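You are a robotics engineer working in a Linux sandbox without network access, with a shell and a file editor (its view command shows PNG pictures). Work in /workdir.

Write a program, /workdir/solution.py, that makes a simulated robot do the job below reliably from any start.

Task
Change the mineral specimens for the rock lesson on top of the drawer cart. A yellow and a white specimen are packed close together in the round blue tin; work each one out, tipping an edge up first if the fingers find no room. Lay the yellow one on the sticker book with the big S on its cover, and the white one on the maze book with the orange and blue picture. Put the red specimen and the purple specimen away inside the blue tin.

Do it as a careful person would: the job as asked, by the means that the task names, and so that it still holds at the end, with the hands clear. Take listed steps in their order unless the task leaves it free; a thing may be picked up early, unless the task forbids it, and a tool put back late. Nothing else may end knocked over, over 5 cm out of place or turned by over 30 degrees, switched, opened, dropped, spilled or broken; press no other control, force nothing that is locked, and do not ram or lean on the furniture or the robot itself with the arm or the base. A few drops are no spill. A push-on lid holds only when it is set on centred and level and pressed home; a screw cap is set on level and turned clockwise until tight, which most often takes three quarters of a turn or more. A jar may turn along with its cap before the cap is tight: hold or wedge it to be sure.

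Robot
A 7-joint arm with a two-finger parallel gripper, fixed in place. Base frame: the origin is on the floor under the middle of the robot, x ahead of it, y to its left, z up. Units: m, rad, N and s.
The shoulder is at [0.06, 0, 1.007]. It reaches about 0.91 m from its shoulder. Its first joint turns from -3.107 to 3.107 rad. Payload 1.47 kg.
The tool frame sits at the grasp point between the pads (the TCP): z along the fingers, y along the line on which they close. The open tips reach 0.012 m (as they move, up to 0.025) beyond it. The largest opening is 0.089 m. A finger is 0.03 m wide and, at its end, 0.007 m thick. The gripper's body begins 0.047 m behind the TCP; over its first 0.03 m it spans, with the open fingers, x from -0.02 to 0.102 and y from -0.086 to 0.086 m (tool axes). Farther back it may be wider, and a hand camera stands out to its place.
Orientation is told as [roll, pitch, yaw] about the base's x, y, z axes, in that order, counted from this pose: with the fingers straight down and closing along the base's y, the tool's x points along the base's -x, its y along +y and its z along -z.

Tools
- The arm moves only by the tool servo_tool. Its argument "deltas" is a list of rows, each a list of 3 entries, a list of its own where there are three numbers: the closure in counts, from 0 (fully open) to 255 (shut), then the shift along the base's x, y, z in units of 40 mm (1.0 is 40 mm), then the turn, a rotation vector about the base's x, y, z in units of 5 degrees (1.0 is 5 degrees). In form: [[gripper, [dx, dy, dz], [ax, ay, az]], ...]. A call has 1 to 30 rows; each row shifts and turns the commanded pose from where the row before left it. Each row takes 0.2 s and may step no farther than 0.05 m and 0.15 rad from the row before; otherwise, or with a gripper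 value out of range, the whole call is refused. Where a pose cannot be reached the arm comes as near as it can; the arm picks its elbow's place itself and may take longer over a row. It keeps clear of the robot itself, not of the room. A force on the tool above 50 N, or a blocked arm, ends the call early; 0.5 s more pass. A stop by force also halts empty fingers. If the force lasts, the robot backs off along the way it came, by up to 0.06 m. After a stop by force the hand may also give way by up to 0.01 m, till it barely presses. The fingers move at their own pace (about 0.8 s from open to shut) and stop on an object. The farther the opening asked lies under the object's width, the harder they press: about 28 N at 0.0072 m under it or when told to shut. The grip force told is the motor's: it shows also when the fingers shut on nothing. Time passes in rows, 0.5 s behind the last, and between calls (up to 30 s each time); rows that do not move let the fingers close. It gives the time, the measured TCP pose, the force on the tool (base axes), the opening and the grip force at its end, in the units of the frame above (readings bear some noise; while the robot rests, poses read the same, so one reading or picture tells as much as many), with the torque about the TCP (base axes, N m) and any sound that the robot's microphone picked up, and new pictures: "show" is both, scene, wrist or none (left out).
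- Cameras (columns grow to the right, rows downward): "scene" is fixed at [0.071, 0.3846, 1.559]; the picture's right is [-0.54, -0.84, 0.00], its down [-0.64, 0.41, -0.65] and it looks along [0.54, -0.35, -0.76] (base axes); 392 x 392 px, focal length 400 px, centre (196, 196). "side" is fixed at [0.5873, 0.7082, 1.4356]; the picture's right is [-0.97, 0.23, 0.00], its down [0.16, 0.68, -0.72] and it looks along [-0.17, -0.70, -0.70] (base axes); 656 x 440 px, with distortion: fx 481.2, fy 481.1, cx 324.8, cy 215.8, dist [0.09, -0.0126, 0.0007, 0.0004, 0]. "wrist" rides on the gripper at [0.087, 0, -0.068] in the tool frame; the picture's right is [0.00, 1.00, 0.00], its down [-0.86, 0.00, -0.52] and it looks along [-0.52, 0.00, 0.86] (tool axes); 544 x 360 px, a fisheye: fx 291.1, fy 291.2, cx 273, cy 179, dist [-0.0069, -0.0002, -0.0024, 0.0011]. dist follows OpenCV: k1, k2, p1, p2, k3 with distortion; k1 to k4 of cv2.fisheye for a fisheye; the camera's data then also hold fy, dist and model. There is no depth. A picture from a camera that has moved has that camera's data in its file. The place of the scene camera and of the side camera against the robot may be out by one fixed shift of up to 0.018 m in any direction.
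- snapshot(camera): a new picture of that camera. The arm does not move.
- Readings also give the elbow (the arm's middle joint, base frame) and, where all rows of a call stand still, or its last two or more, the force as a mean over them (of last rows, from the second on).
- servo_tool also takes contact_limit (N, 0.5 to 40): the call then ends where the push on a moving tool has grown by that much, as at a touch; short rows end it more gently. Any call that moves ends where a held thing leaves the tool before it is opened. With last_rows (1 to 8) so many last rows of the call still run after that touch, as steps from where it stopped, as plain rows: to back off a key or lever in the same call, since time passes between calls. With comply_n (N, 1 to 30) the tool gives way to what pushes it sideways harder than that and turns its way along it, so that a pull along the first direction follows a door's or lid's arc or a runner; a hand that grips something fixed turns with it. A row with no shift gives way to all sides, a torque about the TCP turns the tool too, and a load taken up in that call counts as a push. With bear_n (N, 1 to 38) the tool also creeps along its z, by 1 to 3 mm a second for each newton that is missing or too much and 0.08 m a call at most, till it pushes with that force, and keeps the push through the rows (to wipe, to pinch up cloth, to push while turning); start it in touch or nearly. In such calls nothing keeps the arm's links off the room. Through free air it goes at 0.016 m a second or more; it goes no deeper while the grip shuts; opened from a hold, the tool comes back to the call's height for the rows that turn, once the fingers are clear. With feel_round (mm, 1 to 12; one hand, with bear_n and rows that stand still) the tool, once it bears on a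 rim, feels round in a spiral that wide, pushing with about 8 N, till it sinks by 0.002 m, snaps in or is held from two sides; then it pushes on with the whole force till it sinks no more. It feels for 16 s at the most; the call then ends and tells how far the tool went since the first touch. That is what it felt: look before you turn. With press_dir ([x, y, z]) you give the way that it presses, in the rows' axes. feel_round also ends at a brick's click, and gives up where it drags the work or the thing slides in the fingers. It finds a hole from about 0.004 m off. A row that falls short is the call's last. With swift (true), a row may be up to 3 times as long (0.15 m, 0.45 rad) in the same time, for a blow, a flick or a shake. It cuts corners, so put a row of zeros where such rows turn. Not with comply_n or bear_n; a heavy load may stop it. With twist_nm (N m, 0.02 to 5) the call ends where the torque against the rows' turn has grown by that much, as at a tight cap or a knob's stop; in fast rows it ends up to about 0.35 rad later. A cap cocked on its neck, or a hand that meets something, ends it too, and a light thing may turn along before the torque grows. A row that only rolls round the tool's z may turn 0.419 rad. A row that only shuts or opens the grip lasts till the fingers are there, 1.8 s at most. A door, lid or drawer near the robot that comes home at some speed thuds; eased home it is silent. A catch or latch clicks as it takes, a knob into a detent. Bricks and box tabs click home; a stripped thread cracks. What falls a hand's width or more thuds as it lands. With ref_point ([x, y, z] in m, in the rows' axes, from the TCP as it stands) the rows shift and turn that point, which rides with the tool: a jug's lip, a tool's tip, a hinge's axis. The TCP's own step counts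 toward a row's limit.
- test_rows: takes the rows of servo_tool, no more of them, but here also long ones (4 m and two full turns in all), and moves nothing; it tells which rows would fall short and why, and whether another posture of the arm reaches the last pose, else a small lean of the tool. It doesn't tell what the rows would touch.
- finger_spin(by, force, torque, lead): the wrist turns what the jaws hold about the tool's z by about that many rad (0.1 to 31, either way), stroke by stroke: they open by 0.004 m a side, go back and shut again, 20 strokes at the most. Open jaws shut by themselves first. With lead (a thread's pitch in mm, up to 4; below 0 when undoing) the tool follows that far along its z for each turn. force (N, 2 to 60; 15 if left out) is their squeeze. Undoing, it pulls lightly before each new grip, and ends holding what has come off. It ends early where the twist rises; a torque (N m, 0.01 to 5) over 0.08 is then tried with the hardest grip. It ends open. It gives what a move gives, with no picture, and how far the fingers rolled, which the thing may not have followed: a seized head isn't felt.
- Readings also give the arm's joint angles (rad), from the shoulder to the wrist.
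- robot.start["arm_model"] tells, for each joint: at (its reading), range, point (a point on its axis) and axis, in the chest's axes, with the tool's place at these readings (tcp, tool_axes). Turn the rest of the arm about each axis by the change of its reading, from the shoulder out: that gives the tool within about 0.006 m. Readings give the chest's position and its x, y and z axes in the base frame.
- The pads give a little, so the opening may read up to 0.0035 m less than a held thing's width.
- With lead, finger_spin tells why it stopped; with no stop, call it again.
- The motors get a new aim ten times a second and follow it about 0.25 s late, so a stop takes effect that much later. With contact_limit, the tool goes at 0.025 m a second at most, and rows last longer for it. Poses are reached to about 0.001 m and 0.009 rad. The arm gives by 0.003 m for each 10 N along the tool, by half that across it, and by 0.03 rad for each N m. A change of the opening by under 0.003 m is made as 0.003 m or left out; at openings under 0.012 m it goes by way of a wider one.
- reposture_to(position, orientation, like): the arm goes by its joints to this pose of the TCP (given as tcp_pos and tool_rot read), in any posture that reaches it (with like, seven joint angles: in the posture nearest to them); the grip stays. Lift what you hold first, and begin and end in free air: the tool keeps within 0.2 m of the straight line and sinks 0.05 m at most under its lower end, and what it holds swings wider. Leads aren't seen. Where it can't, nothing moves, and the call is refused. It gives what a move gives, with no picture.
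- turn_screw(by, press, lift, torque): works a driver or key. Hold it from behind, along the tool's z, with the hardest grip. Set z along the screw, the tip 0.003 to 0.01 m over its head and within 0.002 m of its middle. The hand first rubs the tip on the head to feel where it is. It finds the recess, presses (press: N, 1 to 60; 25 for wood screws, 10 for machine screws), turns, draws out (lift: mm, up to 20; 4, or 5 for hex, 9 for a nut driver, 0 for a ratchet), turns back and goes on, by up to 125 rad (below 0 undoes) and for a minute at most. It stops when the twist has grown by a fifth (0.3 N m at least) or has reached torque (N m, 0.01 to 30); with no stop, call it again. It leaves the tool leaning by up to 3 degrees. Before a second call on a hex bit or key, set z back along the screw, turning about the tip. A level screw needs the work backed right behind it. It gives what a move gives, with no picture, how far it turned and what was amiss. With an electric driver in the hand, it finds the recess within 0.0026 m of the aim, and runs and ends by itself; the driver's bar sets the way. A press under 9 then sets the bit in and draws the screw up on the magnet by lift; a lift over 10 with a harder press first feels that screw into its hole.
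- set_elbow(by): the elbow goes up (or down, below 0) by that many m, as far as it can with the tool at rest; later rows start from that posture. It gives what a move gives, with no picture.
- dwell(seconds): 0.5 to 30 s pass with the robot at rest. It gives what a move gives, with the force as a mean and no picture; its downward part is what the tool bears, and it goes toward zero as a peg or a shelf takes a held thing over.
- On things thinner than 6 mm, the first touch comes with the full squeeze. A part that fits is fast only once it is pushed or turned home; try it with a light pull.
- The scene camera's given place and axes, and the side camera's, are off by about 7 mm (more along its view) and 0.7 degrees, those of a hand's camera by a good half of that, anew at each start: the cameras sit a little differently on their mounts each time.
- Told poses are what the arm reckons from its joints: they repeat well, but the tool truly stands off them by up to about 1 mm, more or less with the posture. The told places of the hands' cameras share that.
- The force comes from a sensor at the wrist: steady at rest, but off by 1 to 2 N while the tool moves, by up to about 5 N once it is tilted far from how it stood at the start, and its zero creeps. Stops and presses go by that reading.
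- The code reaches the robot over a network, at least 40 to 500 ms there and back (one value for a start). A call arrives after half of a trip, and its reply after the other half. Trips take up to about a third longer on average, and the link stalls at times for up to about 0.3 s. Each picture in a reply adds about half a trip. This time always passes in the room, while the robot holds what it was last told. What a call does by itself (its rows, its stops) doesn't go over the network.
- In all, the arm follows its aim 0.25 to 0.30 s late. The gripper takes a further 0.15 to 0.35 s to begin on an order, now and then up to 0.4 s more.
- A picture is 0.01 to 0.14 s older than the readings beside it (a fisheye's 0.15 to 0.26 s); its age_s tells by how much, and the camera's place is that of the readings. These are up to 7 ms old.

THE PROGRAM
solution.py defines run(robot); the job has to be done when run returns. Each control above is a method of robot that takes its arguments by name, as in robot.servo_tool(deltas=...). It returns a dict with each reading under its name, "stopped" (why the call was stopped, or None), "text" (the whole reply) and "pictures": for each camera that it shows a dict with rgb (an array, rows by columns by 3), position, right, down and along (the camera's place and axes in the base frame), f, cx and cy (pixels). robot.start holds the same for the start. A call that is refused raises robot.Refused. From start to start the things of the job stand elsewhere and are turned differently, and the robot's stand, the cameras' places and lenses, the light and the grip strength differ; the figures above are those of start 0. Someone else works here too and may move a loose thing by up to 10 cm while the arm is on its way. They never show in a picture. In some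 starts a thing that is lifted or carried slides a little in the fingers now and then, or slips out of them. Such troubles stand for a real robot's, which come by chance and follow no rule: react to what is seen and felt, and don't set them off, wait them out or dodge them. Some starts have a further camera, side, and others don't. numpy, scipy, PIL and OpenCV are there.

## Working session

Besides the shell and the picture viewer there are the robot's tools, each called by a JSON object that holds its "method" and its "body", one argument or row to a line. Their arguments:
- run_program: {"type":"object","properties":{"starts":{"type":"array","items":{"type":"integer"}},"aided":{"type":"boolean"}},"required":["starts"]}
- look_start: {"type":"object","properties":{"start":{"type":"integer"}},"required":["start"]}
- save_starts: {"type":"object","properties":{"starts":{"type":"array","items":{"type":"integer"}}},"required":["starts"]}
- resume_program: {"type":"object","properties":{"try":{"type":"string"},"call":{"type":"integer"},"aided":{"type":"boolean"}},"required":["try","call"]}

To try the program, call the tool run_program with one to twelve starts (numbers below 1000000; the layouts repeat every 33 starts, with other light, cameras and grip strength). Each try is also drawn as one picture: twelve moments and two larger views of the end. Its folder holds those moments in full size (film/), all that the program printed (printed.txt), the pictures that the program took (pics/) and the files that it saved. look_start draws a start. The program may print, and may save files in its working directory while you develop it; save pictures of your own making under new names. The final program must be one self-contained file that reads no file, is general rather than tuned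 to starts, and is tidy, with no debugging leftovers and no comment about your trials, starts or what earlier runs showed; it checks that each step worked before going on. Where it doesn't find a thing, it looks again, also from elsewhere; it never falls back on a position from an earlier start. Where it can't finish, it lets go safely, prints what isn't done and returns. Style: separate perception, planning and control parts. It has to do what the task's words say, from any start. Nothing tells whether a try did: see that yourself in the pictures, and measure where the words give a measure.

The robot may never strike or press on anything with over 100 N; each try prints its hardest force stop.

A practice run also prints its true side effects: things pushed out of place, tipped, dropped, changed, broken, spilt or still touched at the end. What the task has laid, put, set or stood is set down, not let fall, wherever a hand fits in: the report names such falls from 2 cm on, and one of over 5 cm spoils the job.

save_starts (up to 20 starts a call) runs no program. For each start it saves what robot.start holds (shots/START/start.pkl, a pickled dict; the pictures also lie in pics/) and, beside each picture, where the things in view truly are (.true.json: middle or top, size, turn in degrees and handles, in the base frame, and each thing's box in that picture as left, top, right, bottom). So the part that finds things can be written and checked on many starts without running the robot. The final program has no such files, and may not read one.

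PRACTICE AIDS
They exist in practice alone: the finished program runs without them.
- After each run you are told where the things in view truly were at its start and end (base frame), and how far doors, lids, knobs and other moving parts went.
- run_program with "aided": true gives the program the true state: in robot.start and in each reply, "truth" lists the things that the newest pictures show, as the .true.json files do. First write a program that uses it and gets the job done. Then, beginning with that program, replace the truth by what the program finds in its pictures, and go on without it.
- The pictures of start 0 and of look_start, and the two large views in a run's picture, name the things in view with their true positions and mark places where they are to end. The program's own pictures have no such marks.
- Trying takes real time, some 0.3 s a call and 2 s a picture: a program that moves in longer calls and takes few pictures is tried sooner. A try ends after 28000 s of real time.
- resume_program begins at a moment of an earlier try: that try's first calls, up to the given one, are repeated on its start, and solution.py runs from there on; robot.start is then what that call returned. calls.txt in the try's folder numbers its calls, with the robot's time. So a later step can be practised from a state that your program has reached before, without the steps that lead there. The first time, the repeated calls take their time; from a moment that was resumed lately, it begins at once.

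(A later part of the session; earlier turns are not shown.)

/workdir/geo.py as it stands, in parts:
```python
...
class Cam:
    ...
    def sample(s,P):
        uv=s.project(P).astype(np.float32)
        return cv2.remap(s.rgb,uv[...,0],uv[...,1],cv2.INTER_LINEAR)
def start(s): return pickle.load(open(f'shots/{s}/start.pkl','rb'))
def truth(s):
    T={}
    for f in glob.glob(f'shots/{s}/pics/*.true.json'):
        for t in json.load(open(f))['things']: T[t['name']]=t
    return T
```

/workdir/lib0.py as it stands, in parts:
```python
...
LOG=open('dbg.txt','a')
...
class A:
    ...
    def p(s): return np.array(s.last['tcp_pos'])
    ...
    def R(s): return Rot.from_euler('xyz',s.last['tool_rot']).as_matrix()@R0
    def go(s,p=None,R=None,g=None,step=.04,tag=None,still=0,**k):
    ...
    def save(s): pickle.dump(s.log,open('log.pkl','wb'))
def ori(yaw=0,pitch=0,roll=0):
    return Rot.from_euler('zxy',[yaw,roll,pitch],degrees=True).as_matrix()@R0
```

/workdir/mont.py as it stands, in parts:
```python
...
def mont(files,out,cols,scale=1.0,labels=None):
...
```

{"method": "run_program", "body": {
  "starts": [0,1,2,3,4,11],
  "aided": true
}}

```text
start 0: the program ran to its end; ended at 118 s after 54 calls; force stops 0; side effects: none; picture: runs/004_start0/film.png
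truly, at the start (base frame, m): pyrite specimen middle [0.622, 0.111, 0.805], turned 180.0 degrees; sticker book middle [0.473, 0.234, 0.793], turned -100.0 degrees; quartz specimen middle [0.674, 0.112, 0.808], turned -180.0 degrees; puzzle book middle [0.482, 0.028, 0.792], turned -80.0 degrees; jasper specimen middle [0.57, 0.367, 0.801], turned 32.0 degrees; notions tin middle [0.65, 0.11, 0.81], turned 180.0 degrees; amethyst specimen middle [0.586, -0.036, 0.803], turned -177.0 degrees; pocket paint case middle [0.503, -0.275, 0.814], turned -90.0 degrees; copier copy key middle [0.493, -0.468, 0.901], slid to -0.0 (shut 0.0, open 0.003); pencil box middle [0.648, -0.29, 0.829], turned -90.0 degrees; copier power key middle [0.588, -0.468, 0.901], slid to -0.0 (shut 0.0, open 0.003)
truly, at the end (base frame, m): pyrite specimen middle [0.475, 0.232, 0.807], turned -172.0 degrees; sticker book middle [0.473, 0.234, 0.793], turned -100.0 degrees; quartz specimen middle [0.484, 0.028, 0.809], turned 179.0 degrees; puzzle book middle [0.482, 0.028, 0.792], turned -80.0 degrees; jasper specimen middle [0.68, 0.111, 0.805], turned 1.0 degrees; notions tin middle [0.651, 0.111, 0.81], turned -180.0 degrees; amethyst specimen middle [0.627, 0.111, 0.807], turned -178.0 degrees; cart crayon drawer middle [0.558, 0.165, 0.704], slid to 0.0 (shut 0.0, open 0.23)
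truly, parts that move: copier copy key slides from 0 (shut) to 3 (open) mm: -0 at the start, -0 to -0 on the way, -0 at the end; copier power key slides from 0 (shut) to 3 (open) mm: -0 at the start, -0 to -0 on the way, -0 at the end; cart crayon drawer slides from 0 (shut) to 230 (open) mm: 0 at the start, 0 to 0 on the way, 0 at the end; cart pencil drawer slides from 0 (shut) to 230 (open) mm: 0 at the start, 0 to 0 on the way, 0 at the end; cart marker drawer slides from 0 (shut) to 230 (open) mm: 0 at the start, 0 to 0 on the way, 0 at the end; cart letter drawer slides from 0 (shut) to 230 (open) mm: 0 at the start, 0 to 0 on the way, 0 at the end

start 1: the program ran to its end; ended at 122 s after 54 calls; force stops 0; side effects: none; picture: runs/004_start1/film.png
truly, at the start (base frame, m): pyrite specimen middle [0.522, 0.134, 0.805], turned 180.0 degrees; sticker book middle [0.392, 0.275, 0.793], turned -175.0 degrees; quartz specimen middle [0.574, 0.135, 0.808], turned 180.0 degrees; puzzle book middle [0.377, -0.004, 0.792], turned -168.0 degrees; jasper specimen middle [0.599, 0.237, 0.801], turned -109.0 degrees; notions tin middle [0.55, 0.134, 0.81], turned 180.0 degrees; amethyst specimen middle [0.581, -0.039, 0.803], turned 18.0 degrees; pocket paint case middle [0.403, -0.275, 0.814], turned -90.0 degrees; pencil box middle [0.548, -0.29, 0.829], turned -90.0 degrees; copier power key middle [0.488, -0.468, 0.901], slid to -0.0 (shut 0.0, open 0.003); copier copy key middle [0.393, -0.468, 0.901], slid to -0.0 (shut 0.0, open 0.003)
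truly, at the end (base frame, m): pyrite specimen middle [0.394, 0.274, 0.807], turned -172.0 degrees; sticker book middle [0.392, 0.275, 0.793], turned -175.0 degrees; quartz specimen middle [0.38, -0.005, 0.809], turned 180.0 degrees; puzzle book middle [0.377, -0.004, 0.792], turned -168.0 degrees; jasper specimen middle [0.626, 0.222, 0.801], turned -110.0 degrees; notions tin middle [0.55, 0.14, 0.81], turned 180.0 degrees; amethyst specimen middle [0.529, 0.14, 0.807], turned 2.0 degrees; cart crayon drawer middle [0.458, 0.165, 0.704], slid to 0.0 (shut 0.0, open 0.23)
truly, parts that move: copier power key slides from 0 (shut) to 3 (open) mm: -0 at the start, -0 to -0 on the way, -0 at the end; copier copy key slides from 0 (shut) to 3 (open) mm: -0 at the start, -0 to -0 on the way, -0 at the end; cart crayon drawer slides from 0 (shut) to 230 (open) mm: 0 at the start, 0 to 0 on the way, 0 at the end; cart pencil drawer slides from 0 (shut) to 230 (open) mm: 0 at the start, 0 to 0 on the way, 0 at the end; cart marker drawer slides from 0 (shut) to 230 (open) mm: 0 at the start, 0 to 0 on the way, 0 at the end; cart letter drawer slides from 0 (shut) to 230 (open) mm: 0 at the start, 0 to 0 on the way, 0 at the end

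start 2: the program ran to its end; ended at 110 s after 51 calls; force stops 0; side effects: none; picture: runs/004_start2/film.png
truly, at the start (base frame, m): pyrite specimen middle [0.601, 0.171, 0.805], turned 180.0 degrees; sticker book middle [0.465, 0.331, 0.793], turned -172.0 degrees; quartz specimen middle [0.653, 0.172, 0.808], turned -180.0 degrees; puzzle book middle [0.484, 0.105, 0.792], turned -96.0 degrees; jasper specimen middle [0.675, 0.33, 0.801], turned -105.0 degrees; notions tin middle [0.629, 0.17, 0.81], turned 180.0 degrees; amethyst specimen middle [0.486, -0.007, 0.803], turned -9.0 degrees
truly, at the end (base frame, m): pyrite specimen middle [0.464, 0.33, 0.807], turned -172.0 degrees; sticker book middle [0.465, 0.331, 0.793], turned -172.0 degrees; quartz specimen middle [0.487, 0.104, 0.809], turned 179.0 degrees; puzzle book middle [0.484, 0.105, 0.792], turned -96.0 degrees; jasper specimen middle [0.594, 0.327, 0.801], turned -111.0 degrees; notions tin middle [0.629, 0.173, 0.81], turned -180.0 degrees; amethyst specimen middle [0.606, 0.173, 0.807], turned 1.0 degrees; cart crayon drawer middle [0.558, 0.165, 0.704], slid to 0.0 (shut 0.0, open 0.23)
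truly, parts that move: cart crayon drawer slides from 0 (shut) to 230 (open) mm: 0 at the start, 0 to 0 on the way, 0 at the end; cart pencil drawer slides from 0 (shut) to 230 (open) mm: 0 at the start, 0 to 0 on the way, 0 at the end; cart marker drawer slides from 0 (shut) to 230 (open) mm: 0 at the start, 0 to 0 on the way, 0 at the end; cart letter drawer slides from 0 (shut) to 230 (open) mm: 0 at the start, 0 to 0 on the way, 0 at the end

start 3: the program ran to its end; ended at 117 s after 51 calls; force stops 0; side effects: notions tin was pushed out of place; picture: runs/004_start3/film.png
truly, at the start (base frame, m): pyrite specimen middle [0.573, 0.215, 0.805], turned 180.0 degrees; sticker book middle [0.399, 0.318, 0.793], turned -1.0 degrees; quartz specimen middle [0.624, 0.216, 0.808], turned 180.0 degrees; puzzle book middle [0.452, 0.081, 0.792], turned 14.0 degrees; jasper specimen middle [0.663, 0.319, 0.801], turned 96.0 degrees; notions tin middle [0.6, 0.215, 0.81], turned 180.0 degrees; amethyst specimen middle [0.53, -0.037, 0.803], turned -138.0 degrees; pocket paint case middle [0.453, -0.275, 0.814], turned -90.0 degrees; pencil box middle [0.598, -0.29, 0.829], turned -90.0 degrees; cart crayon drawer middle [0.508, 0.165, 0.704], slid to 0.0 (shut 0.0, open 0.23)
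truly, at the end (base frame, m): pyrite specimen middle [0.399, 0.318, 0.807], turned -173.0 degrees; sticker book middle [0.399, 0.318, 0.793], turned -1.0 degrees; quartz specimen middle [0.455, 0.081, 0.809], turned 180.0 degrees; puzzle book middle [0.452, 0.081, 0.792], turned 14.0 degrees; jasper specimen middle [0.683, 0.323, 0.801], turned 132.0 degrees; notions tin middle [0.566, 0.152, 0.81], turned 163.0 degrees; amethyst specimen middle [0.599, -0.023, 0.803], turned -174.0 degrees; cart crayon drawer middle [0.508, 0.165, 0.704], slid to 0.0 (shut 0.0, open 0.23)
truly, parts that move: cart crayon drawer slides from 0 (shut) to 230 (open) mm: 0 at the start, 0 to 0 on the way, 0 at the end; cart pencil drawer slides from 0 (shut) to 230 (open) mm: 0 at the start, 0 to 0 on the way, 0 at the end; cart marker drawer slides from 0 (shut) to 230 (open) mm: 0 at the start, 0 to 0 on the way, 0 at the end; cart letter drawer slides from 0 (shut) to 230 (open) mm: 0 at the start, 0 to 0 on the way, 0 at the end; copier copy key slides from 0 (shut) to 3 (open) mm: -0 at the start, -0 to -0 on the way, -0 at the end

start 4: the program ran to its end; ended at 111 s after 49 calls; force stops 0; side effects: none; picture: runs/004_start4/film.png
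truly, at the start (base frame, m): pyrite specimen middle [0.573, 0.223, 0.805], turned 180.0 degrees; sticker book middle [0.425, 0.337, 0.793], turned -112.0 degrees; quartz specimen middle [0.624, 0.224, 0.808], turned 180.0 degrees; puzzle book middle [0.428, 0.09, 0.792], turned -54.0 degrees; jasper specimen middle [0.56, 0.357, 0.801], turned 140.0 degrees; notions tin middle [0.6, 0.223, 0.81], turned 180.0 degrees; amethyst specimen middle [0.606, 0.04, 0.803], turned -175.0 degrees; cart crayon drawer middle [0.508, 0.165, 0.704], slid to 0.0 (shut 0.0, open 0.23); pocket paint case middle [0.453, -0.275, 0.814], turned -90.0 degrees; pencil box middle [0.598, -0.29, 0.829], turned -90.0 degrees
truly, at the end (base frame, m): pyrite specimen middle [0.597, 0.26, 0.8], turned 156.0 degrees; sticker book middle [0.425, 0.33, 0.793], turned -110.0 degrees; quartz specimen middle [0.632, 0.237, 0.809], turned 170.0 degrees; puzzle book middle [0.428, 0.096, 0.792], turned -50.0 degrees; jasper specimen middle [0.63, 0.229, 0.832], turned 179.0 degrees; notions tin middle [0.603, 0.228, 0.81], turned -179.0 degrees; amethyst specimen middle [0.58, 0.226, 0.807], turned -171.0 degrees; cart crayon drawer middle [0.508, 0.165, 0.704], slid to 0.0 (shut 0.0, open 0.23)
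truly, parts that move: cart crayon drawer slides from 0 (shut) to 230 (open) mm: 0 at the start, 0 to 0 on the way, 0 at the end; cart pencil drawer slides from 0 (shut) to 230 (open) mm: 0 at the start, 0 to 0 on the way, 0 at the end; cart marker drawer slides from 0 (shut) to 230 (open) mm: 0 at the start, 0 to 0 on the way, 0 at the end; cart letter drawer slides from 0 (shut) to 230 (open) mm: 0 at the start, 0 to 0 on the way, 0 at the end

start 11: the program ran to its end; ended at 116 s after 50 calls; force stops 0; side effects: none; picture: runs/004_start11/film.png
truly, at the start (base frame, m): pyrite specimen middle [0.668, 0.12, 0.805], turned 180.0 degrees; sticker book middle [0.536, 0.153, 0.793], turned -78.0 degrees; quartz specimen middle [0.72, 0.121, 0.808], turned 180.0 degrees; puzzle book middle [0.523, -0.006, 0.792], turned -176.0 degrees; jasper specimen middle [0.673, 0.265, 0.801], turned -82.0 degrees; notions tin middle [0.696, 0.12, 0.81], turned 180.0 degrees; amethyst specimen middle [0.635, -0.058, 0.803], turned -167.0 degrees
truly, at the end (base frame, m): pyrite specimen middle [0.669, 0.121, 0.805], turned -179.0 degrees; sticker book middle [0.536, 0.159, 0.793], turned -78.0 degrees; quartz specimen middle [0.528, -0.006, 0.809], turned 179.0 degrees; puzzle book middle [0.524, -0.006, 0.792], turned -176.0 degrees; jasper specimen middle [0.725, 0.123, 0.805], turned 2.0 degrees; notions tin middle [0.697, 0.12, 0.81], turned -179.0 degrees; amethyst specimen middle [0.662, 0.113, 0.822], turned -176.0 degrees; cart crayon drawer middle [0.558, 0.115, 0.704], slid to 0.0 (shut 0.0, open 0.23)
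truly, parts that move: cart crayon drawer slides from 0 (shut) to 230 (open) mm: 0 at the start, 0 to 0 on the way, 0 at the end; cart pencil drawer slides from 0 (shut) to 230 (open) mm: 0 at the start, 0 to 0 on the way, 0 at the end; cart marker drawer slides from 0 (shut) to 230 (open) mm: 0 at the start, 0 to 0 on the way, 0 at the end; cart letter drawer slides from 0 (shut) to 230 (open) mm: 0 at the start, 0 to 0 on the way, 0 at the end
```

```bash
cd /workdir; cat > short.py <<'E'
import sys,re
out=[]
for l in open(sys.argv[1]):
    l=l.rstrip()
    if "'name'" in l:
        d=eval(l); out[-1]+=f" | {d['name'][:3]} {d['centre']} y{d['yaw']:.0f} t{d['tilt']} {d['foot_top_z']}"
    elif 'want' in l:
        l=re.sub(r'want \[.*?\] got (\[.*?\]) \[.*?\]',r'\1',l); out.append(l)
    elif 'sound' in l or 'heard' in l: out.append(l)
for l in out:
    if l.split()[0] not in ('None','over','cal0','cal1','cal2','cal3'): print(l.replace(', ',','))
E
python3 short.py runs/004_start0/dbg.txt | grep -v -e ^low -e ^up -e ^carry; echo; python3 short.py runs/004_start4/dbg.txt | head -16 | grep -v -e ^low -e ^up -e ^open; echo;  python3 short.py runs/004_start11/dbg.txt | head -5;  echo;  python3 short.py runs/004_start3/dbg.txt | grep -A4 -e jasper_look -e amethyst_look
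```

```text
pyrite_look [0.6225,0.1103,0.8789] g 111 0.0501 0.1 [0.3,-0.1,0.1] None 30.3 | pyr [0.622,0.111,0.805] y180 t0 [0.794,0.816]
down [0.6219,0.1115,0.8206] g 111 0.0501 0.1 [0.7,-0.2,0.2] None 35.2 | pyr [0.622,0.111,0.805] y-180 t0 [0.794,0.816]
shut [0.6215,0.1115,0.8209] g 255 0.0312 28.2 [0.3,-0.3,0.3] None 36.6 | pyr [0.623,0.11,0.805] y-172 t0 [0.794,0.817]
lift [0.6222,0.1109,0.8697] g 255 0.0312 27.9 [0.4,0.0,-0.7] None 38.4 | pyr [0.624,0.11,0.854] y-172 t0 [0.843,0.865]
touch [0.4735,0.2335,0.8229] g 255 0.0312 27.7 [0.3,0.0,0.4] stopped in row 11: the force on the tool changed by as much as was asked; the commanded pose now lies on the row's line,as far along as the tool got 46.1 | pyr [0.475,0.232,0.807] y-172 t0 [0.796,0.819]
open [0.4735,0.2335,0.8229] g 131 0.0432 0.0 [0.5,-0.1,0.1] None 47.4 | pyr [0.475,0.232,0.807] y-172 t0 [0.796,0.819]
quartz_look [0.6611,0.1119,0.8814] g 111 0.0504 0.2 [0.5,-0.2,0.0] None 51.8 | qua [0.674,0.112,0.808] y180 t0 [0.794,0.823]
down [0.6717,0.1115,0.8221] g 111 0.0504 0.1 [0.4,0.0,0.3] None 56.7 | qua [0.674,0.112,0.808] y180 t0 [0.794,0.823]
shut [0.6715,0.112,0.823] g 255 0.0348 27.7 [0.7,0.1,2.7] None 58.5 | qua [0.674,0.112,0.808] y179 t0 [0.794,0.823]
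lift [0.6713,0.1121,0.8702] g 255 0.0348 27.1 [0.6,-0.2,-0.5] None 60.2 | qua [0.673,0.112,0.855] y179 t0 [0.841,0.87]
touch [0.4816,0.0285,0.8242] g 255 0.0348 27.7 [0.5,0.0,0.4] stopped in row 11: the force on the tool changed by as much as was asked; the commanded pose now lies on the row's line,as far along as the tool got 68.5 | qua [0.484,0.028,0.809] y179 t0 [0.795,0.824]
open [0.4816,0.0285,0.8241] g 121 0.0468 0.0 [0.5,-0.1,0.2] None 69.8 | qua [0.484,0.028,0.809] y179 t0 [0.795,0.824]
jasper_look [0.5701,0.3663,0.8756] g 60 0.0681 0.0 [0.6,-0.4,0.2] None 74.8 | jas [0.57,0.367,0.801] y32 t0 [0.79,0.811]
down [0.57,0.3674,0.8168] g 60 0.0681 0.1 [0.4,-0.2,0.2] None 79.8 | jas [0.57,0.367,0.801] y32 t0 [0.79,0.811]
shut [0.57,0.3675,0.8169] g 255 0.0399 28.0 [0.2,-0.1,0.4] None 81.5 | jas [0.569,0.367,0.801] y33 t0 [0.79,0.811]
lift [0.5697,0.3673,0.8649] g 255 0.0399 27.9 [0.3,-0.3,-0.3] None 83.2 | jas [0.569,0.367,0.849] y33 t0 [0.838,0.859]
touch [0.6763,0.1106,0.8222] g 255 0.0399 28.0 [0.5,-0.2,0.2] stopped in row 9: the force on the tool changed by as much as was asked; the commanded pose now lies on the row's line,as far along as the tool got 91.3 | jas [0.678,0.111,0.806] y0 t8 [0.792,0.82]
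open [0.6762,0.1106,0.8221] g 106 0.0519 0.1 [0.2,-0.3,0.2] None 92.6 | jas [0.68,0.111,0.805] y1 t0 [0.794,0.815]
amethyst_look [0.5868,-0.0366,0.8779] g 60 0.0681 0.0 [0.7,-0.3,0.3] None 96.7 | ame [0.586,-0.036,0.803] y-177 t0 [0.79,0.817]
down [0.5861,-0.0378,0.817] g 60 0.0681 0.0 [0.5,-0.2,0.3] None 101.3 | ame [0.586,-0.036,0.803] y-177 t0 [0.79,0.817]
shut [0.5857,-0.0374,0.8175] g 255 0.0396 28.1 [0.5,-0.2,0.3] None 103.3 | ame [0.585,-0.037,0.803] y-178 t0 [0.79,0.817]
lift [0.5856,-0.0375,0.8656] g 255 0.0396 27.7 [0.5,-0.2,-0.5] None 105.0 | ame [0.585,-0.037,0.851] y-178 t0 [0.838,0.865]
touch [0.625,0.1124,0.8235] g 255 0.0396 27.7 [0.5,-0.4,-0.1] stopped in row 9: the force on the tool changed by as much as was asked; the commanded pose now lies on the row's line,as far along as the tool got 112.1 | ame [0.627,0.112,0.81] y179 t7 [0.793,0.826]
open [0.6243,0.1118,0.8235] g 107 0.0513 0.0 [0.6,-0.2,0.1] None 113.4 | ame [0.627,0.111,0.807] y-178 t0 [0.794,0.821]
end [0.4687,0.1657,1.0795] g 0 0.0888 0.1 [0.6,0.0,0.1] None 117.4

pyrite_look [0.5735,0.2226,0.8801] g 111 0.05 0.0 [-0.1,-0.2,0.2] None 21.2 | pyr [0.573,0.223,0.805] y180 t0 [0.794,0.816]
down [0.5726,0.2221,0.8205] g 111 0.05 0.2 [-0.2,-0.1,0.0] None 26.3 | pyr [0.573,0.223,0.805] y180 t0 [0.794,0.816]
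shut [0.5727,0.222,0.8208] g 255 0.0315 26.1 [-0.2,-0.3,0.1] None 28.5 | pyr [0.573,0.221,0.805] y-172 t0 [0.794,0.817]
lift [0.5734,0.2224,0.8694] g 255 0.0 20.2 [0.0,0.1,-0.1] stopped in row 5: the held thing left the tool; the commanded pose is now the measured one 30.6 | pyr [0.596,0.256,0.8] y153 t154 [0.777,0.824]
carry [0.4242,0.3364,0.8694] g 255 0.0 20.4 [-0.7,0.1,0.1] None 33.6 | pyr [0.596,0.256,0.8] y153 t154 [0.777,0.824] | sti [0.425,0.337,0.793] y-112 t0 [0.79,0.796]
touch [0.4254,0.3379,0.8204] g 255 0.0 19.5 [-0.5,-0.3,0.4] stopped in row 12: the force on the tool changed by as much as was asked; the commanded pose now lies on the row's line,as far along as the tool got 39.4 | pyr [0.596,0.256,0.8] y153 t154 [0.777,0.824]
quartz_look [0.6119,0.2253,0.8813] g 111 0.05 0.0 [0.1,0.0,0.0] None 45.4 | qua [0.624,0.226,0.808] y-175 t0 [0.794,0.823]
down [0.6182,0.2258,0.8384] g 111 0.05 0.2 [0.1,-0.1,0.6] stopped in row 13: the force on the tool changed by as much as was asked; the commanded pose now lies on the row's line,as far along as the tool got 49.9 | qua [0.624,0.226,0.808] y-175 t0 [0.794,0.823]
shut [0.6191,0.2254,0.8447] g 255 0.0 20.0 [-1.8,-2.2,9.0] None 51.8 | qua [0.631,0.236,0.808] y170 t8 [0.79,0.827]
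lift [0.6179,0.2255,0.8602] g 255 0.0 20.8 [0.4,-0.3,0.1] stopped in row 3: the held thing left the tool; the commanded pose is now the measured one 53.1 | qua [0.631,0.236,0.809] y170 t9 [0.79,0.828]
carry [0.4279,0.0895,0.86] g 255 0.0 21.3 [-0.4,-0.3,0.6] None 56.5 | qua [0.631,0.236,0.809] y170 t9 [0.79,0.828] | puz [0.428,0.09,0.792] y-54 t0 [0.79,0.795]
touch [0.4277,0.0909,0.8216] g 255 0.0 20.9 [-0.1,0.2,0.4] stopped in row 14: the force on the tool changed by as much as was asked; the commanded pose now lies on the row's line,as far along as the tool got 62.3 | qua [0.631,0.236,0.809] y170 t9 [0.79,0.828]

pyrite_look [0.6544,0.1204,0.878] g 111 0.05 0.1 [-0.1,0.0,-0.2] None 20.7 | pyr [0.668,0.12,0.805] y180 t0 [0.794,0.816]
down [0.6601,0.1198,0.8548] g 111 0.05 0.0 [0.2,0.1,0.2] stopped in row 7: the force on the tool changed by as much as was asked; the commanded pose now lies on the row's line,as far along as the tool got 24.0 | pyr [0.668,0.12,0.805] y-180 t0 [0.794,0.816]
shut [0.66,0.1199,0.8549] g 255 0.0 19.5 [-0.1,0.2,0.0] None 25.8 | pyr [0.668,0.12,0.805] y-180 t0 [0.794,0.816]
lift [0.6595,0.1199,0.9035] g 255 0.0 19.7 [-0.2,0.1,-0.2] None 27.9 | pyr [0.668,0.12,0.805] y-180 t0 [0.794,0.816]
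carry [0.5358,0.1526,0.9023] g 255 0.0 19.8 [-0.1,0.3,0.1] None 30.5 | pyr [0.668,0.12,0.805] y-180 t0 [0.794,0.816] | sti [0.536,0.153,0.793] y-78 t0 [0.79,0.796]

jasper_look [0.641,0.319,0.8722] g 60 0.068 0.2 [1.0,-0.2,0.2] None 70.2 | jas [0.663,0.319,0.801] y96 t0 [0.79,0.811]
down [0.6578,0.319,0.8194] g 60 0.068 0.1 [0.7,-0.1,0.2] None 75.3 | jas [0.663,0.319,0.801] y96 t0 [0.79,0.811]
shut [0.6593,0.3206,0.8311] g 255 0.0 21.1 [-1.7,-1.5,14.6] None 77.6 | jas [0.679,0.324,0.801] y130 t18 [0.781,0.821]
lift [0.6577,0.3195,0.8519] g 255 0.0 23.0 [0.6,0.4,0.1] stopped in row 4: the held thing left the tool; the commanded pose is now the measured one 79.1 | jas [0.683,0.323,0.801] y132 t0 [0.79,0.811]
carry [0.6258,0.2147,0.8521] g 255 0.0 22.9 [0.5,-0.4,0.1] None 81.6 | jas [0.683,0.323,0.801] y132 t0 [0.79,0.811] | not [0.575,0.168,0.81] y166 t0 [0.79,0.83]
--
amethyst_look [0.5304,-0.0369,0.8775] g 60 0.0672 0.1 [0.7,0.0,0.6] None 93.8 | ame [0.53,-0.037,0.803] y-138 t0 [0.79,0.817]
down [0.5302,-0.0363,0.817] g 60 0.0672 0.1 [0.4,-0.1,0.6] None 98.9 | ame [0.599,-0.023,0.803] y-174 t0 [0.79,0.817]
shut [0.5299,-0.0363,0.8167] g 255 0.0 21.7 [0.3,-0.1,0.5] None 100.9 | ame [0.599,-0.023,0.803] y-174 t0 [0.79,0.817]
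lift [0.53,-0.0369,0.8652] g 255 0.0 21.5 [0.5,0.0,-0.3] None 102.9 | ame [0.599,-0.023,0.803] y-174 t0 [0.79,0.817]
carry [0.5401,0.1582,0.8648] g 255 0.0 21.6 [0.9,-0.3,0.2] None 105.8 | ame [0.599,-0.023,0.803] y-174 t0 [0.79,0.817] | not [0.566,0.158,0.81] y163 t0 [0.79,0.83]
```

```bash
cd /workdir; sed -n 5,12p runs/004_start4/calls.txt | cut -c1-150; python3 -c "
from geo import *; from mont import *
ims=[];lab=[]
for s,tags in [(4,['pyrite_look','shut','lift']),(0,['pyrite_look','shut','lift'])]:
    L=pickle.load(open(f'runs/004_start{s}/log.pkl','rb'))
    for t in tags:
        l=[l for tt,l in L if tt==t][0]; ims.append(l['pictures']['wrist']['rgb'][...,::-1]); lab.append(f'{s} {t}')
for l in [l for tt,l in L if tt=='lift'][1:]: ims.append(l['pictures']['wrist']['rgb'][...,::-1]); lab.append('0 lift')
mont(ims,'v/o.png',3,1,lab)
"; python3 short.py runs/004_start1/dbg.txt | grep -A3 -e jasper_look | cut -c1-250;python3 short.py runs/004_start2/dbg.txt | grep -A3 -e jasper_look| cut -c1-250
```

```text
5 13.2 s servo_tool
6 18.4 s servo_tool
7 21.2 s servo_tool
8 22.3 s servo_tool
9 26.3 s servo_tool
10 28.5 s servo_tool
11 30.6 s servo_tool
12 31.0 s snapshot
jasper_look [0.5871,0.2378,0.875] g 60 0.0679 0.1 [-0.1,-0.1,0.1] None 76.7 | jas [0.599,0.237,0.801] y-109 t0 [0.79,0.811]
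down [0.5965,0.237,0.8177] g 60 0.0679 0.0 [-0.1,0.0,0.3] None 81.6 | jas [0.599,0.237,0.801] y-109 t0 [0.79,0.811]
shut [0.5979,0.2375,0.8242] g 255 0.0378 23.2 [-0.5,-0.6,7.7] None 83.9 | jas [0.602,0.238,0.803] y-118 t8 [0.788,0.818]
lift [0.5965,0.2365,0.8667] g 255 0.0 18.7 [0.1,-0.1,0.8] stopped in row 5: the held thing left the tool; the commanded pose is now the measured one 85.6 | jas [0.625,0.222,0.802] y-112 t6 [0.788,0.816]
jasper_look [0.6617,0.331,0.8745] g 60 0.0676 0.0 [0.3,0.2,-0.2] None 66.1 | jas [0.675,0.33,0.801] y-105 t0 [0.79,0.811]
down [0.6722,0.3299,0.819] g 60 0.0676 0.0 [0.0,0.2,0.2] None 70.7 | jas [0.594,0.327,0.801] y-111 t0 [0.79,0.811]
shut [0.6721,0.3299,0.8189] g 255 0.0 22.4 [0.0,0.3,0.1] None 72.6 | jas [0.594,0.327,0.801] y-111 t0 [0.79,0.811]
lift [0.6719,0.3296,0.8667] g 255 0.0 22.6 [0.1,0.1,0.0] None 74.3 | jas [0.594,0.327,0.801] y-111 t0 [0.79,0.811]
```

View /workdir/v/o.png

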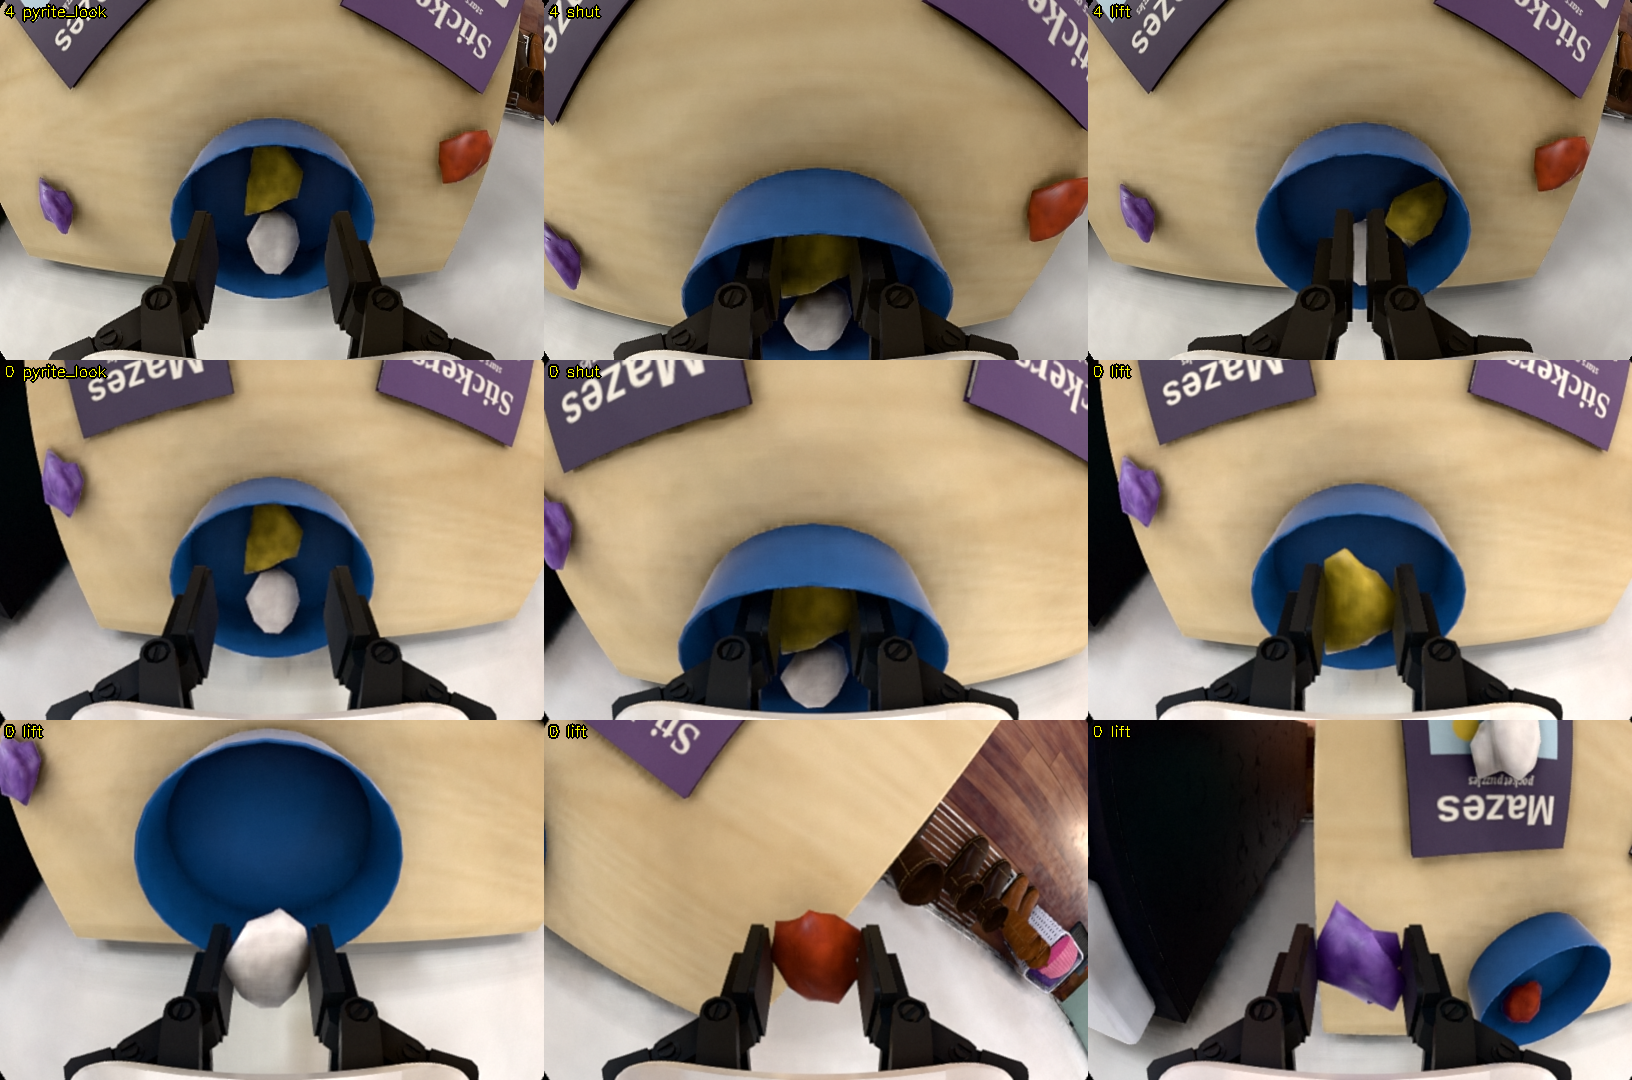

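```bash
cd /workdir; cat > cal_test.py <<'E'
from geo import *; from mont import *
from scipy.spatial.transform import Rotation as Rot
from scipy.optimize import least_squares
import copy,sys
def corr(c,x):
    c=copy.copy(c); c.pos=c.pos+c.R.T@x[:3]; c.R=Rot.from_rotvec(x[3:6]).as_matrix()@c.R; return c
def calib(cams,books,zsig,verbose=True):
    res=.0007; x=np.zeros(7)
    for it in range(2):
        obs=[]
        for b in books:
            cc=np.array(b['centre']); X,Y=np.meshgrid(np.arange(-.12,.12,res)+cc[0],np.arange(-.12,.12,res)+cc[1],indexing='ij')
            P=np.stack([X,Y,X*0+.7955+x[6]],-1)
            cs=[corr(c,x) for c in cams]
            O=[cv2.GaussianBlur(cv2.cvtColor(c.sample(P),cv2.COLOR_RGB2GRAY).astype(np.float32),(0,0),1) for c in cs]
            a=np.radians(b['yaw']);u=(X-cc[0])*np.cos(a)+(Y-cc[1])*np.sin(a);v=-(X-cc[0])*np.sin(a)+(Y-cc[1])*np.cos(a)
            m=((abs(u)<b['size'][0]/2-.008)&(abs(v)<b['size'][1]/2-.008)).astype(np.uint8)
            pts=cv2.goodFeaturesToTrack(O[0],25,.03,10,mask=m,blockSize=9)[:,0].astype(int)
            h=11;S=22 if it==0 else 5
            for j,i in pts:
                t=O[0][i-h:i+h+1,j-h:j+h+1]; tr=[(0,cs[0].R@(P[i,j]-cs[0].pos))]
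                for k in range(1,len(cams)):
                    r=cv2.matchTemplate(O[k][i-h-S:i+h+S+1,j-h-S:j+h+S+1],t,cv2.TM_CCOEFF_NORMED)
                    _,mx,_,(jj,ii)=cv2.minMaxLoc(r)
                    if mx<.85 or not(0<ii<2*S and 0<jj<2*S): continue
                    f=lambda a,b,c:.5*(a-c)/(a-2*b+c)
                    d=np.array([ii-S+f(*r[ii-1:ii+2,jj]),jj-S+f(*r[ii,jj-1:jj+2]),0])*res
                    tr.append((k,cs[k].R@(P[i,j]+d-cs[k].pos)))
                if len(tr)>1: obs.append((tr,b['size'][2]-.0055))
        K=np.array([k for t,_ in obs for k,_ in t]);D=np.array([d for t,_ in obs for _,d in t]);J=np.array([j for j,(t,_) in enumerate(obs) for _ in t]);H=np.array([h for t,h in obs for _ in t])
        def fun(x):
            cs=[corr(c,x) for c in cams]; R=np.array([c.R for c in cs])[K]; p=np.array([c.pos for c in cs])[K]
            d=np.einsum('nji,nj->ni',R,D); Q=(p+d*((.7955+H+x[6]-p[:,2])/d[:,2])[:,None])[:,:2]
            M=np.stack([np.bincount(J,Q[:,i])/np.bincount(J) for i in (0,1)],1)
            return np.r_[((Q-M[J])/.0005).ravel(),x[:3]/.005,x[3:6]/.01,x[6]/zsig]
        r=least_squares(fun,x,loss='soft_l1',x_scale=.001); x=r.x
    if verbose: print(np.bincount(K),'rms mm %.2f'%(np.std(r.fun[:-7])*.5),np.round(x[:3]*1e3,1),np.round(np.degrees(x[3:6]),2),'dz %.1f'%(x[6]*1e3))
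    return x
if __name__=='__main__':
  for d in ['003_start0','003_start5']+[f'004_start{s}' for s in (0,1,2,3,4,11)]:
    L=pickle.load(open(f'runs/{d}/log.pkl','rb')); s=int(d.split('start')[1]); T=truth(s)
    cams=[Cam(l['pictures']['wrist']) for t,l in L if t in('over','cal0','cal1','cal2','cal3')]
    print(d)
    for zs in (.02,.00001): x=calib(cams,[T['sticker book'],T['puzzle book']],zs)
    np.save(f'runs/{d}/cal.npy',x)
E
python3 cal_test.py
```

```text
003_start0
[50 34 50 50 32] rms mm 0.13 [ 0.3  4.5 -6.4] [ 0.1  -0.19  0.2 ] dz 0.5
[50 34 50 50 32] rms mm 0.14 [ 0.5  4.3 -6. ] [ 0.09 -0.18  0.21] dz 0.0
003_start5
[50 26 50 50 26] rms mm 0.16 [-1.9  3.   8.2] [ 0.16 -0.42 -0.66] dz 0.7
[50 26 50 50 26] rms mm 0.19 [-1.7  2.8  8.9] [ 0.12 -0.4  -0.65] dz 0.0
004_start0
[50 35 50 50 32] rms mm 0.13 [-0.2  5.2 -6.2] [-0.05 -0.3   0.23] dz 0.5
[50 35 50 50 32] rms mm 0.15 [-0.1  5.  -5.6] [-0.07 -0.29  0.24] dz 0.0
004_start1
[50 28 50 50 25] rms mm 0.13 [-2.4 -2.3  0.5] [-0.09 -0.44  0.24] dz 0.2
[50 28 50 50 25] rms mm 0.13 [-2.4 -2.4  0.7] [-0.09 -0.45  0.24] dz 0.0
004_start2
[50 25 49 50 44] rms mm 0.31 [-5.9  4.9 -1.8] [-0.1  -0.41 -0.3 ] dz 0.5
[50 25 49 50 44] rms mm 0.31 [-5.8  4.8 -1.4] [-0.13 -0.39 -0.3 ] dz 0.0
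004_start3
[50 25 45 50 42] rms mm 0.22 [ -0.1  -0.9 -11.6] [ 0.31 -0.23  0.6 ] dz -0.6
[50 25 45 50 41] rms mm 0.23 [ -0.3  -0.8 -12.2] [ 0.34 -0.26  0.6 ] dz -0.0
004_start4
[49 24 38 49 43] rms mm 0.13 [-0.7  1.1 -6. ] [ 0.42 -0.33  0.2 ] dz 1.1
[49 24 38 49 43] rms mm 0.18 [-0.5  1.  -5. ] [ 0.33 -0.29  0.19] dz 0.0
004_start11
[50 49 50 50 33] rms mm 0.24 [1.7 2.2 0.2] [ 0.03 -0.3   0.28] dz 0.0
[50 49 50 50 33] rms mm 0.24 [1.7 2.2 0.2] [ 0.03 -0.3   0.28] dz 0.0
```

```bash
cd /workdir; cat > col.py <<'E'
from geo import *; from mont import *
import os
S={}
def patch(c,P,r=.006):
    g=np.linspace(-r,r,5);X,Y=np.meshgrid(g,g);Q=np.array(P)+np.stack([X,Y,0*X],-1)
    return c.sample(Q).reshape(-1,3).astype(float)
W=[]
for s in sorted(int(x) for x in os.listdir('shots')):
    d=start(s);T=truth(s)
    for cn,p in d['pictures'].items():
        c=Cam(p); t=np.array(T['notions tin']['centre'])
        X,Y=np.meshgrid(np.arange(.42,.62,.003),np.arange(0,.33,.003)); o=c.sample(np.stack([X,Y,X*0+.79],-1))
        h=cv2.cvtColor(o.astype(np.float32)/255,cv2.COLOR_RGB2HSV); m=(h[...,0]>20)&(h[...,0]<65)&(h[...,1]>.15)&(h[...,2]>.35)
        w=np.median(o[m],0); W.append((cn,w)); g=np.array([205,180,130])/w
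        def add(n,P,r=.005):
            q=patch(c,P,r)*g
            if q.max(1).min()<35: return
            S.setdefault((n,cn=='wrist'),[]).append(np.median(q,0))
        for n in ['pyrite','quartz','jasper','amethyst']:
            t_=T[n+' specimen']; add(n,t_['centre'][:2]+[t_['foot_top_z'][1]-.006])
        add('tin',[t[0]-.06,t[1],.81],.002)
        for n,pts in [('sticker book',{'s_cover':(0,.065),'s_panel':(.033,-.025),'s_S':(0,-.025)}),('puzzle book',{'m_cover':(0,.063),'m_sky':(-.015,-.003),'m_or':(-.015,-.045)})]:
            b=T[n];a=np.radians(b['yaw'])
            for k,(u,v) in pts.items(): add(k,[b['centre'][0]+u*np.cos(a)-v*np.sin(a),b['centre'][1]+u*np.sin(a)+v*np.cos(a),.7955],.002)
def st(v):
    h=cv2.cvtColor(np.array(v,np.float32)[None]/255,cv2.COLOR_RGB2HSV)[0]
    return ' '.join('%s %s'%(n,np.round(np.percentile(h[:,i],[2,15,50,85,98]),2 if i else 0)) for i,n in enumerate('HSV'))
np.set_printoptions(suppress=True)
for cn in('scene','side','wrist'): print('wood',cn,st([w for c,w in W if c==cn]))
for k in sorted(S): print(k,len(S[k]),st(S[k]))
E
python3 col.py
```

```text
wood scene H [35. 35. 38. 41. 48.] S [0.23 0.24 0.3  0.34 0.38] V [0.64 0.7  0.78 0.85 0.91]
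wood side H [33. 36. 38. 39. 48.] S [0.21 0.24 0.3  0.34 0.36] V [0.68 0.73 0.77 0.81 0.84]
wood wrist H [36. 36. 37. 40. 47.] S [0.22 0.25 0.32 0.35 0.38] V [0.66 0.7  0.76 0.82 0.88]
('amethyst', False) 40 H [218. 270. 273. 277. 295.] S [0.3  0.34 0.42 0.46 0.51] V [0.36 0.47 0.53 0.62 0.68]
('amethyst', True) 19 H [101. 270. 272. 277. 284.] S [0.24 0.3  0.41 0.45 0.46] V [0.48 0.5  0.56 0.62 0.68]
('jasper', False) 40 H [ 10.  12.  14.  15. 235.] S [0.55 0.78 0.83 0.86 0.92] V [0.34 0.47 0.54 0.58 0.63]
('jasper', True) 20 H [12. 12. 13. 16. 19.] S [0.56 0.68 0.83 0.87 0.9 ] V [0.49 0.49 0.52 0.56 0.58]
('m_cover', False) 39 H [ 16.  40. 284. 303. 342.] S [0.05 0.1  0.17 0.21 0.36] V [0.27 0.3  0.33 0.72 0.77]
('m_cover', True) 18 H [ 16.  39. 281. 294. 314.] S [0.15 0.17 0.2  0.27 0.31] V [0.3  0.3  0.33 0.43 0.76]
('m_or', False) 40 H [  5.  19.  21. 291. 316.] S [0.15 0.17 0.64 0.78 0.81] V [0.3  0.32 0.66 0.71 0.82]
('m_or', True) 20 H [17. 20. 21. 22. 22.] S [0.4  0.67 0.78 0.8  0.83] V [0.55 0.65 0.68 0.73 0.81]
('m_sky', False) 40 H [ 20. 143. 170. 178. 241.] S [0.06 0.09 0.11 0.12 0.75] V [0.43 0.72 0.82 0.85 0.87]
('m_sky', True) 20 H [153. 169. 175. 182. 188.] S [0.1  0.11 0.12 0.12 0.14] V [0.79 0.81 0.85 0.86 0.89]
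('pyrite', False) 31 H [ 48.  48.  50. 210. 212.] S [0.16 0.33 0.69 0.83 0.87] V [0.28 0.34 0.41 0.47 0.5 ]
('pyrite', True) 19 H [47. 47. 48. 50. 50.] S [0.67 0.77 0.8  0.86 0.89] V [0.34 0.36 0.41 0.43 0.48]
('quartz', False) 35 H [ 32.  39.  41.  45. 229.] S [0.03 0.07 0.1  0.12 0.23] V [0.33 0.55 0.8  0.85 0.87]
('quartz', True) 18 H [ 28.  37.  41.  44. 169.] S [0.05 0.08 0.1  0.12 0.12] V [0.5  0.76 0.83 0.88 0.9 ]
('s_S', False) 40 H [43. 44. 45. 48. 54.] S [0.13 0.17 0.24 0.55 0.65] V [0.76 0.82 0.92 0.97 1.03]
('s_S', True) 18 H [43. 44. 46. 49. 54.] S [0.15 0.16 0.2  0.37 0.64] V [0.77 0.88 0.93 1.   1.04]
('s_cover', False) 40 H [ 13.  40. 289. 299. 349.] S [0.08 0.16 0.28 0.32 0.36] V [0.24 0.4  0.43 0.64 0.8 ]
('s_cover', True) 15 H [ 93. 284. 290. 296. 324.] S [0.15 0.24 0.29 0.33 0.35] V [0.39 0.41 0.44 0.47 0.64]
('s_panel', False) 40 H [ 21.  46.  48.  53. 303.] S [0.11 0.15 0.17 0.2  0.4 ] V [0.44 0.74 0.93 0.98 1.02]
('s_panel', True) 18 H [46. 46. 48. 50. 52.] S [0.14 0.15 0.17 0.18 0.18] V [0.9  0.91 0.94 0.98 1.05]
('tin', False) 39 H [ 37.  39.  45. 216. 232.] S [0.03 0.21 0.36 0.63 0.73] V [0.29 0.36 0.51 0.64 0.7 ]
('tin', True) 19 H [102. 210. 213. 216. 227.] S [0.14 0.35 0.57 0.68 0.73] V [0.32 0.39 0.43 0.51 0.6 ]
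```

```bash
cd /workdir; cat lib0.py > solution.py; cat >> solution.py <<'E'
G=lambda w: int(round(255*(1-w/.0888)))
def run(robot):
    a=A(robot); T={}
    def upd(): T.update({t['name'].split()[0]:t for t in a.last['truth']})
    def pt(tag,n='pyrite'):
        upd(); d=np.array(T[n]['centre'])-T['notions']['centre']
        print(tag,'tcp',np.round(a.p,4),'F',a.last['ft_force'],'rel',np.round(d[:2],3),'r %.3f'%np.hypot(*d[:2]),T[n]['yaw'],T[n]['tilt'],'tin',T['notions']['centre'][:2],(a.last['stopped'] or '')[:30],file=open('o.txt','a'))
    a.go(a.p+[0,0,.02],g=G(.05),show='wrist'); pt('start')
    c=np.array(T['quartz']['centre']); R=ori(0,-10)
    # quartz out of the way first is not possible; test with it present
    rng=np.random.default_rng(0)
    for w,tang,bear,off in [(.014,False,4,.003),(.02,True,4,.004),(0.004,False,4,.008),(.02,True,2,.004),(.014,False,2,.003),(.026,True,3,.003)]:
        upd(); c=np.array(T['pyrite']['centre']); t=np.array(T['notions']['centre']); d=(c-t)*[1,1,0]; r=np.linalg.norm(d); d/=r
        yaw=(np.degrees(np.arctan2(d[1],d[0]))+(0 if tang else 90)+135)%180-135
        R=ori(yaw,-4); p=c+off*d; p[2]=.865
        a.go(p,R,G(w)); pt(f'--- {w} {tang} {bear}')
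        p[2]=.825; a.go(p,R,step=.0015,contact_limit=2); pt('touch')
        a.go(a.p-d*.02,R,step=.002,bear_n=bear); pt('drag'); print(a.last['text'],file=LOG)
        a.go([*a.p[:2],.87],R,step=.01,show='wrist'); pt('up')
        c=np.array(T['pyrite']['centre']); t=np.array(T['notions']['centre'])
        p=c.copy(); p[2]=.865; a.go(p,R); p[2]=.825; a.go(p,R,step=.0015,contact_limit=2)
        a.go(a.p+(t+d*.036-c)*[1,1,0],R,step=.002,bear_n=bear);a.go([*a.p[:2],.87],R,step=.01); pt('back')
    for sg,yaw in [(-1,0),(-1,-90)]:
        upd(); t=np.array(T['notions']['centre']); R=ori(yaw,0)
        a.go(t+[0,sg*.03,.06],R,G(.012)); a.go(t+[0,sg*.03,.04],R,step=.002,contact_limit=3); pt('in')
        a.go(t+[0,sg*.05,.04],R,step=.002); pt('pushed'); a.go(a.p+[0,-sg*.005,0],R); a.go(a.p+[0,0,.03],R)
    a.save()
E
```

```text
(no output)
```

{"method": "resume_program", "body": {
  "try": "runs/004_start4",
  "call": 11,
  "aided": true
}}

```text
start 4: the program ran to its end; ended at 186 s after 59 calls; force stops 0; side effects: none; picture: runs/005_start4/film.png
truly, at the start (base frame, m): pyrite specimen middle [0.573, 0.223, 0.805], turned 180.0 degrees; sticker book middle [0.425, 0.337, 0.793], turned -112.0 degrees; quartz specimen middle [0.624, 0.224, 0.808], turned 180.0 degrees; puzzle book middle [0.428, 0.09, 0.792], turned -54.0 degrees; jasper specimen middle [0.56, 0.357, 0.801], turned 140.0 degrees; notions tin middle [0.6, 0.223, 0.81], turned 180.0 degrees; amethyst specimen middle [0.606, 0.04, 0.803], turned -175.0 degrees; cart crayon drawer middle [0.508, 0.165, 0.704], slid to 0.0 (shut 0.0, open 0.23); pocket paint case middle [0.453, -0.275, 0.814], turned -90.0 degrees; pencil box middle [0.598, -0.29, 0.829], turned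 -90.0 degrees
truly, at the end (base frame, m): pyrite specimen middle [0.606, 0.223, 0.8], turned 147.0 degrees; sticker book middle [0.425, 0.337, 0.793], turned -112.0 degrees; quartz specimen middle [0.626, 0.179, 0.808], turned -148.0 degrees; puzzle book middle [0.428, 0.09, 0.792], turned -54.0 degrees; jasper specimen middle [0.56, 0.357, 0.801], turned 140.0 degrees; notions tin middle [0.602, 0.19, 0.81], turned -180.0 degrees; amethyst specimen middle [0.606, 0.04, 0.803], turned -175.0 degrees; cart crayon drawer middle [0.508, 0.165, 0.704], slid to 0.0 (shut 0.0, open 0.23); cart pencil drawer middle [0.508, 0.165, 0.619], slid to 0.0 (shut 0.0, open 0.23); coloured pencil middle [0.497, 0.297, 0.61], turned 2.0 degrees; coloured pencil middle [0.509, 0.322, 0.61], turned 0.0 degrees; cart marker drawer middle [0.508, 0.165, 0.535], slid to 0.0 (shut 0.0, open 0.23); cart letter drawer middle [0.508, 0.165, 0.45], slid to 0.0 (shut 0.0, open 0.23); pencil box middle [0.598, -0.29, 0.829], turned -90.0 degrees
truly, parts that move: cart crayon drawer slides from 0 (shut) to 230 (open) mm: 0 at the start, 0 to 0 on the way, 0 at the end; cart pencil drawer slides from 0 (shut) to 230 (open) mm: 0 at the start, 0 to 0 on the way, 0 at the end; cart marker drawer slides from 0 (shut) to 230 (open) mm: 0 at the start, 0 to 0 on the way, 0 at the end; cart letter drawer slides from 0 (shut) to 230 (open) mm: 0 at the start, 0 to 0 on the way, 0 at the end
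```

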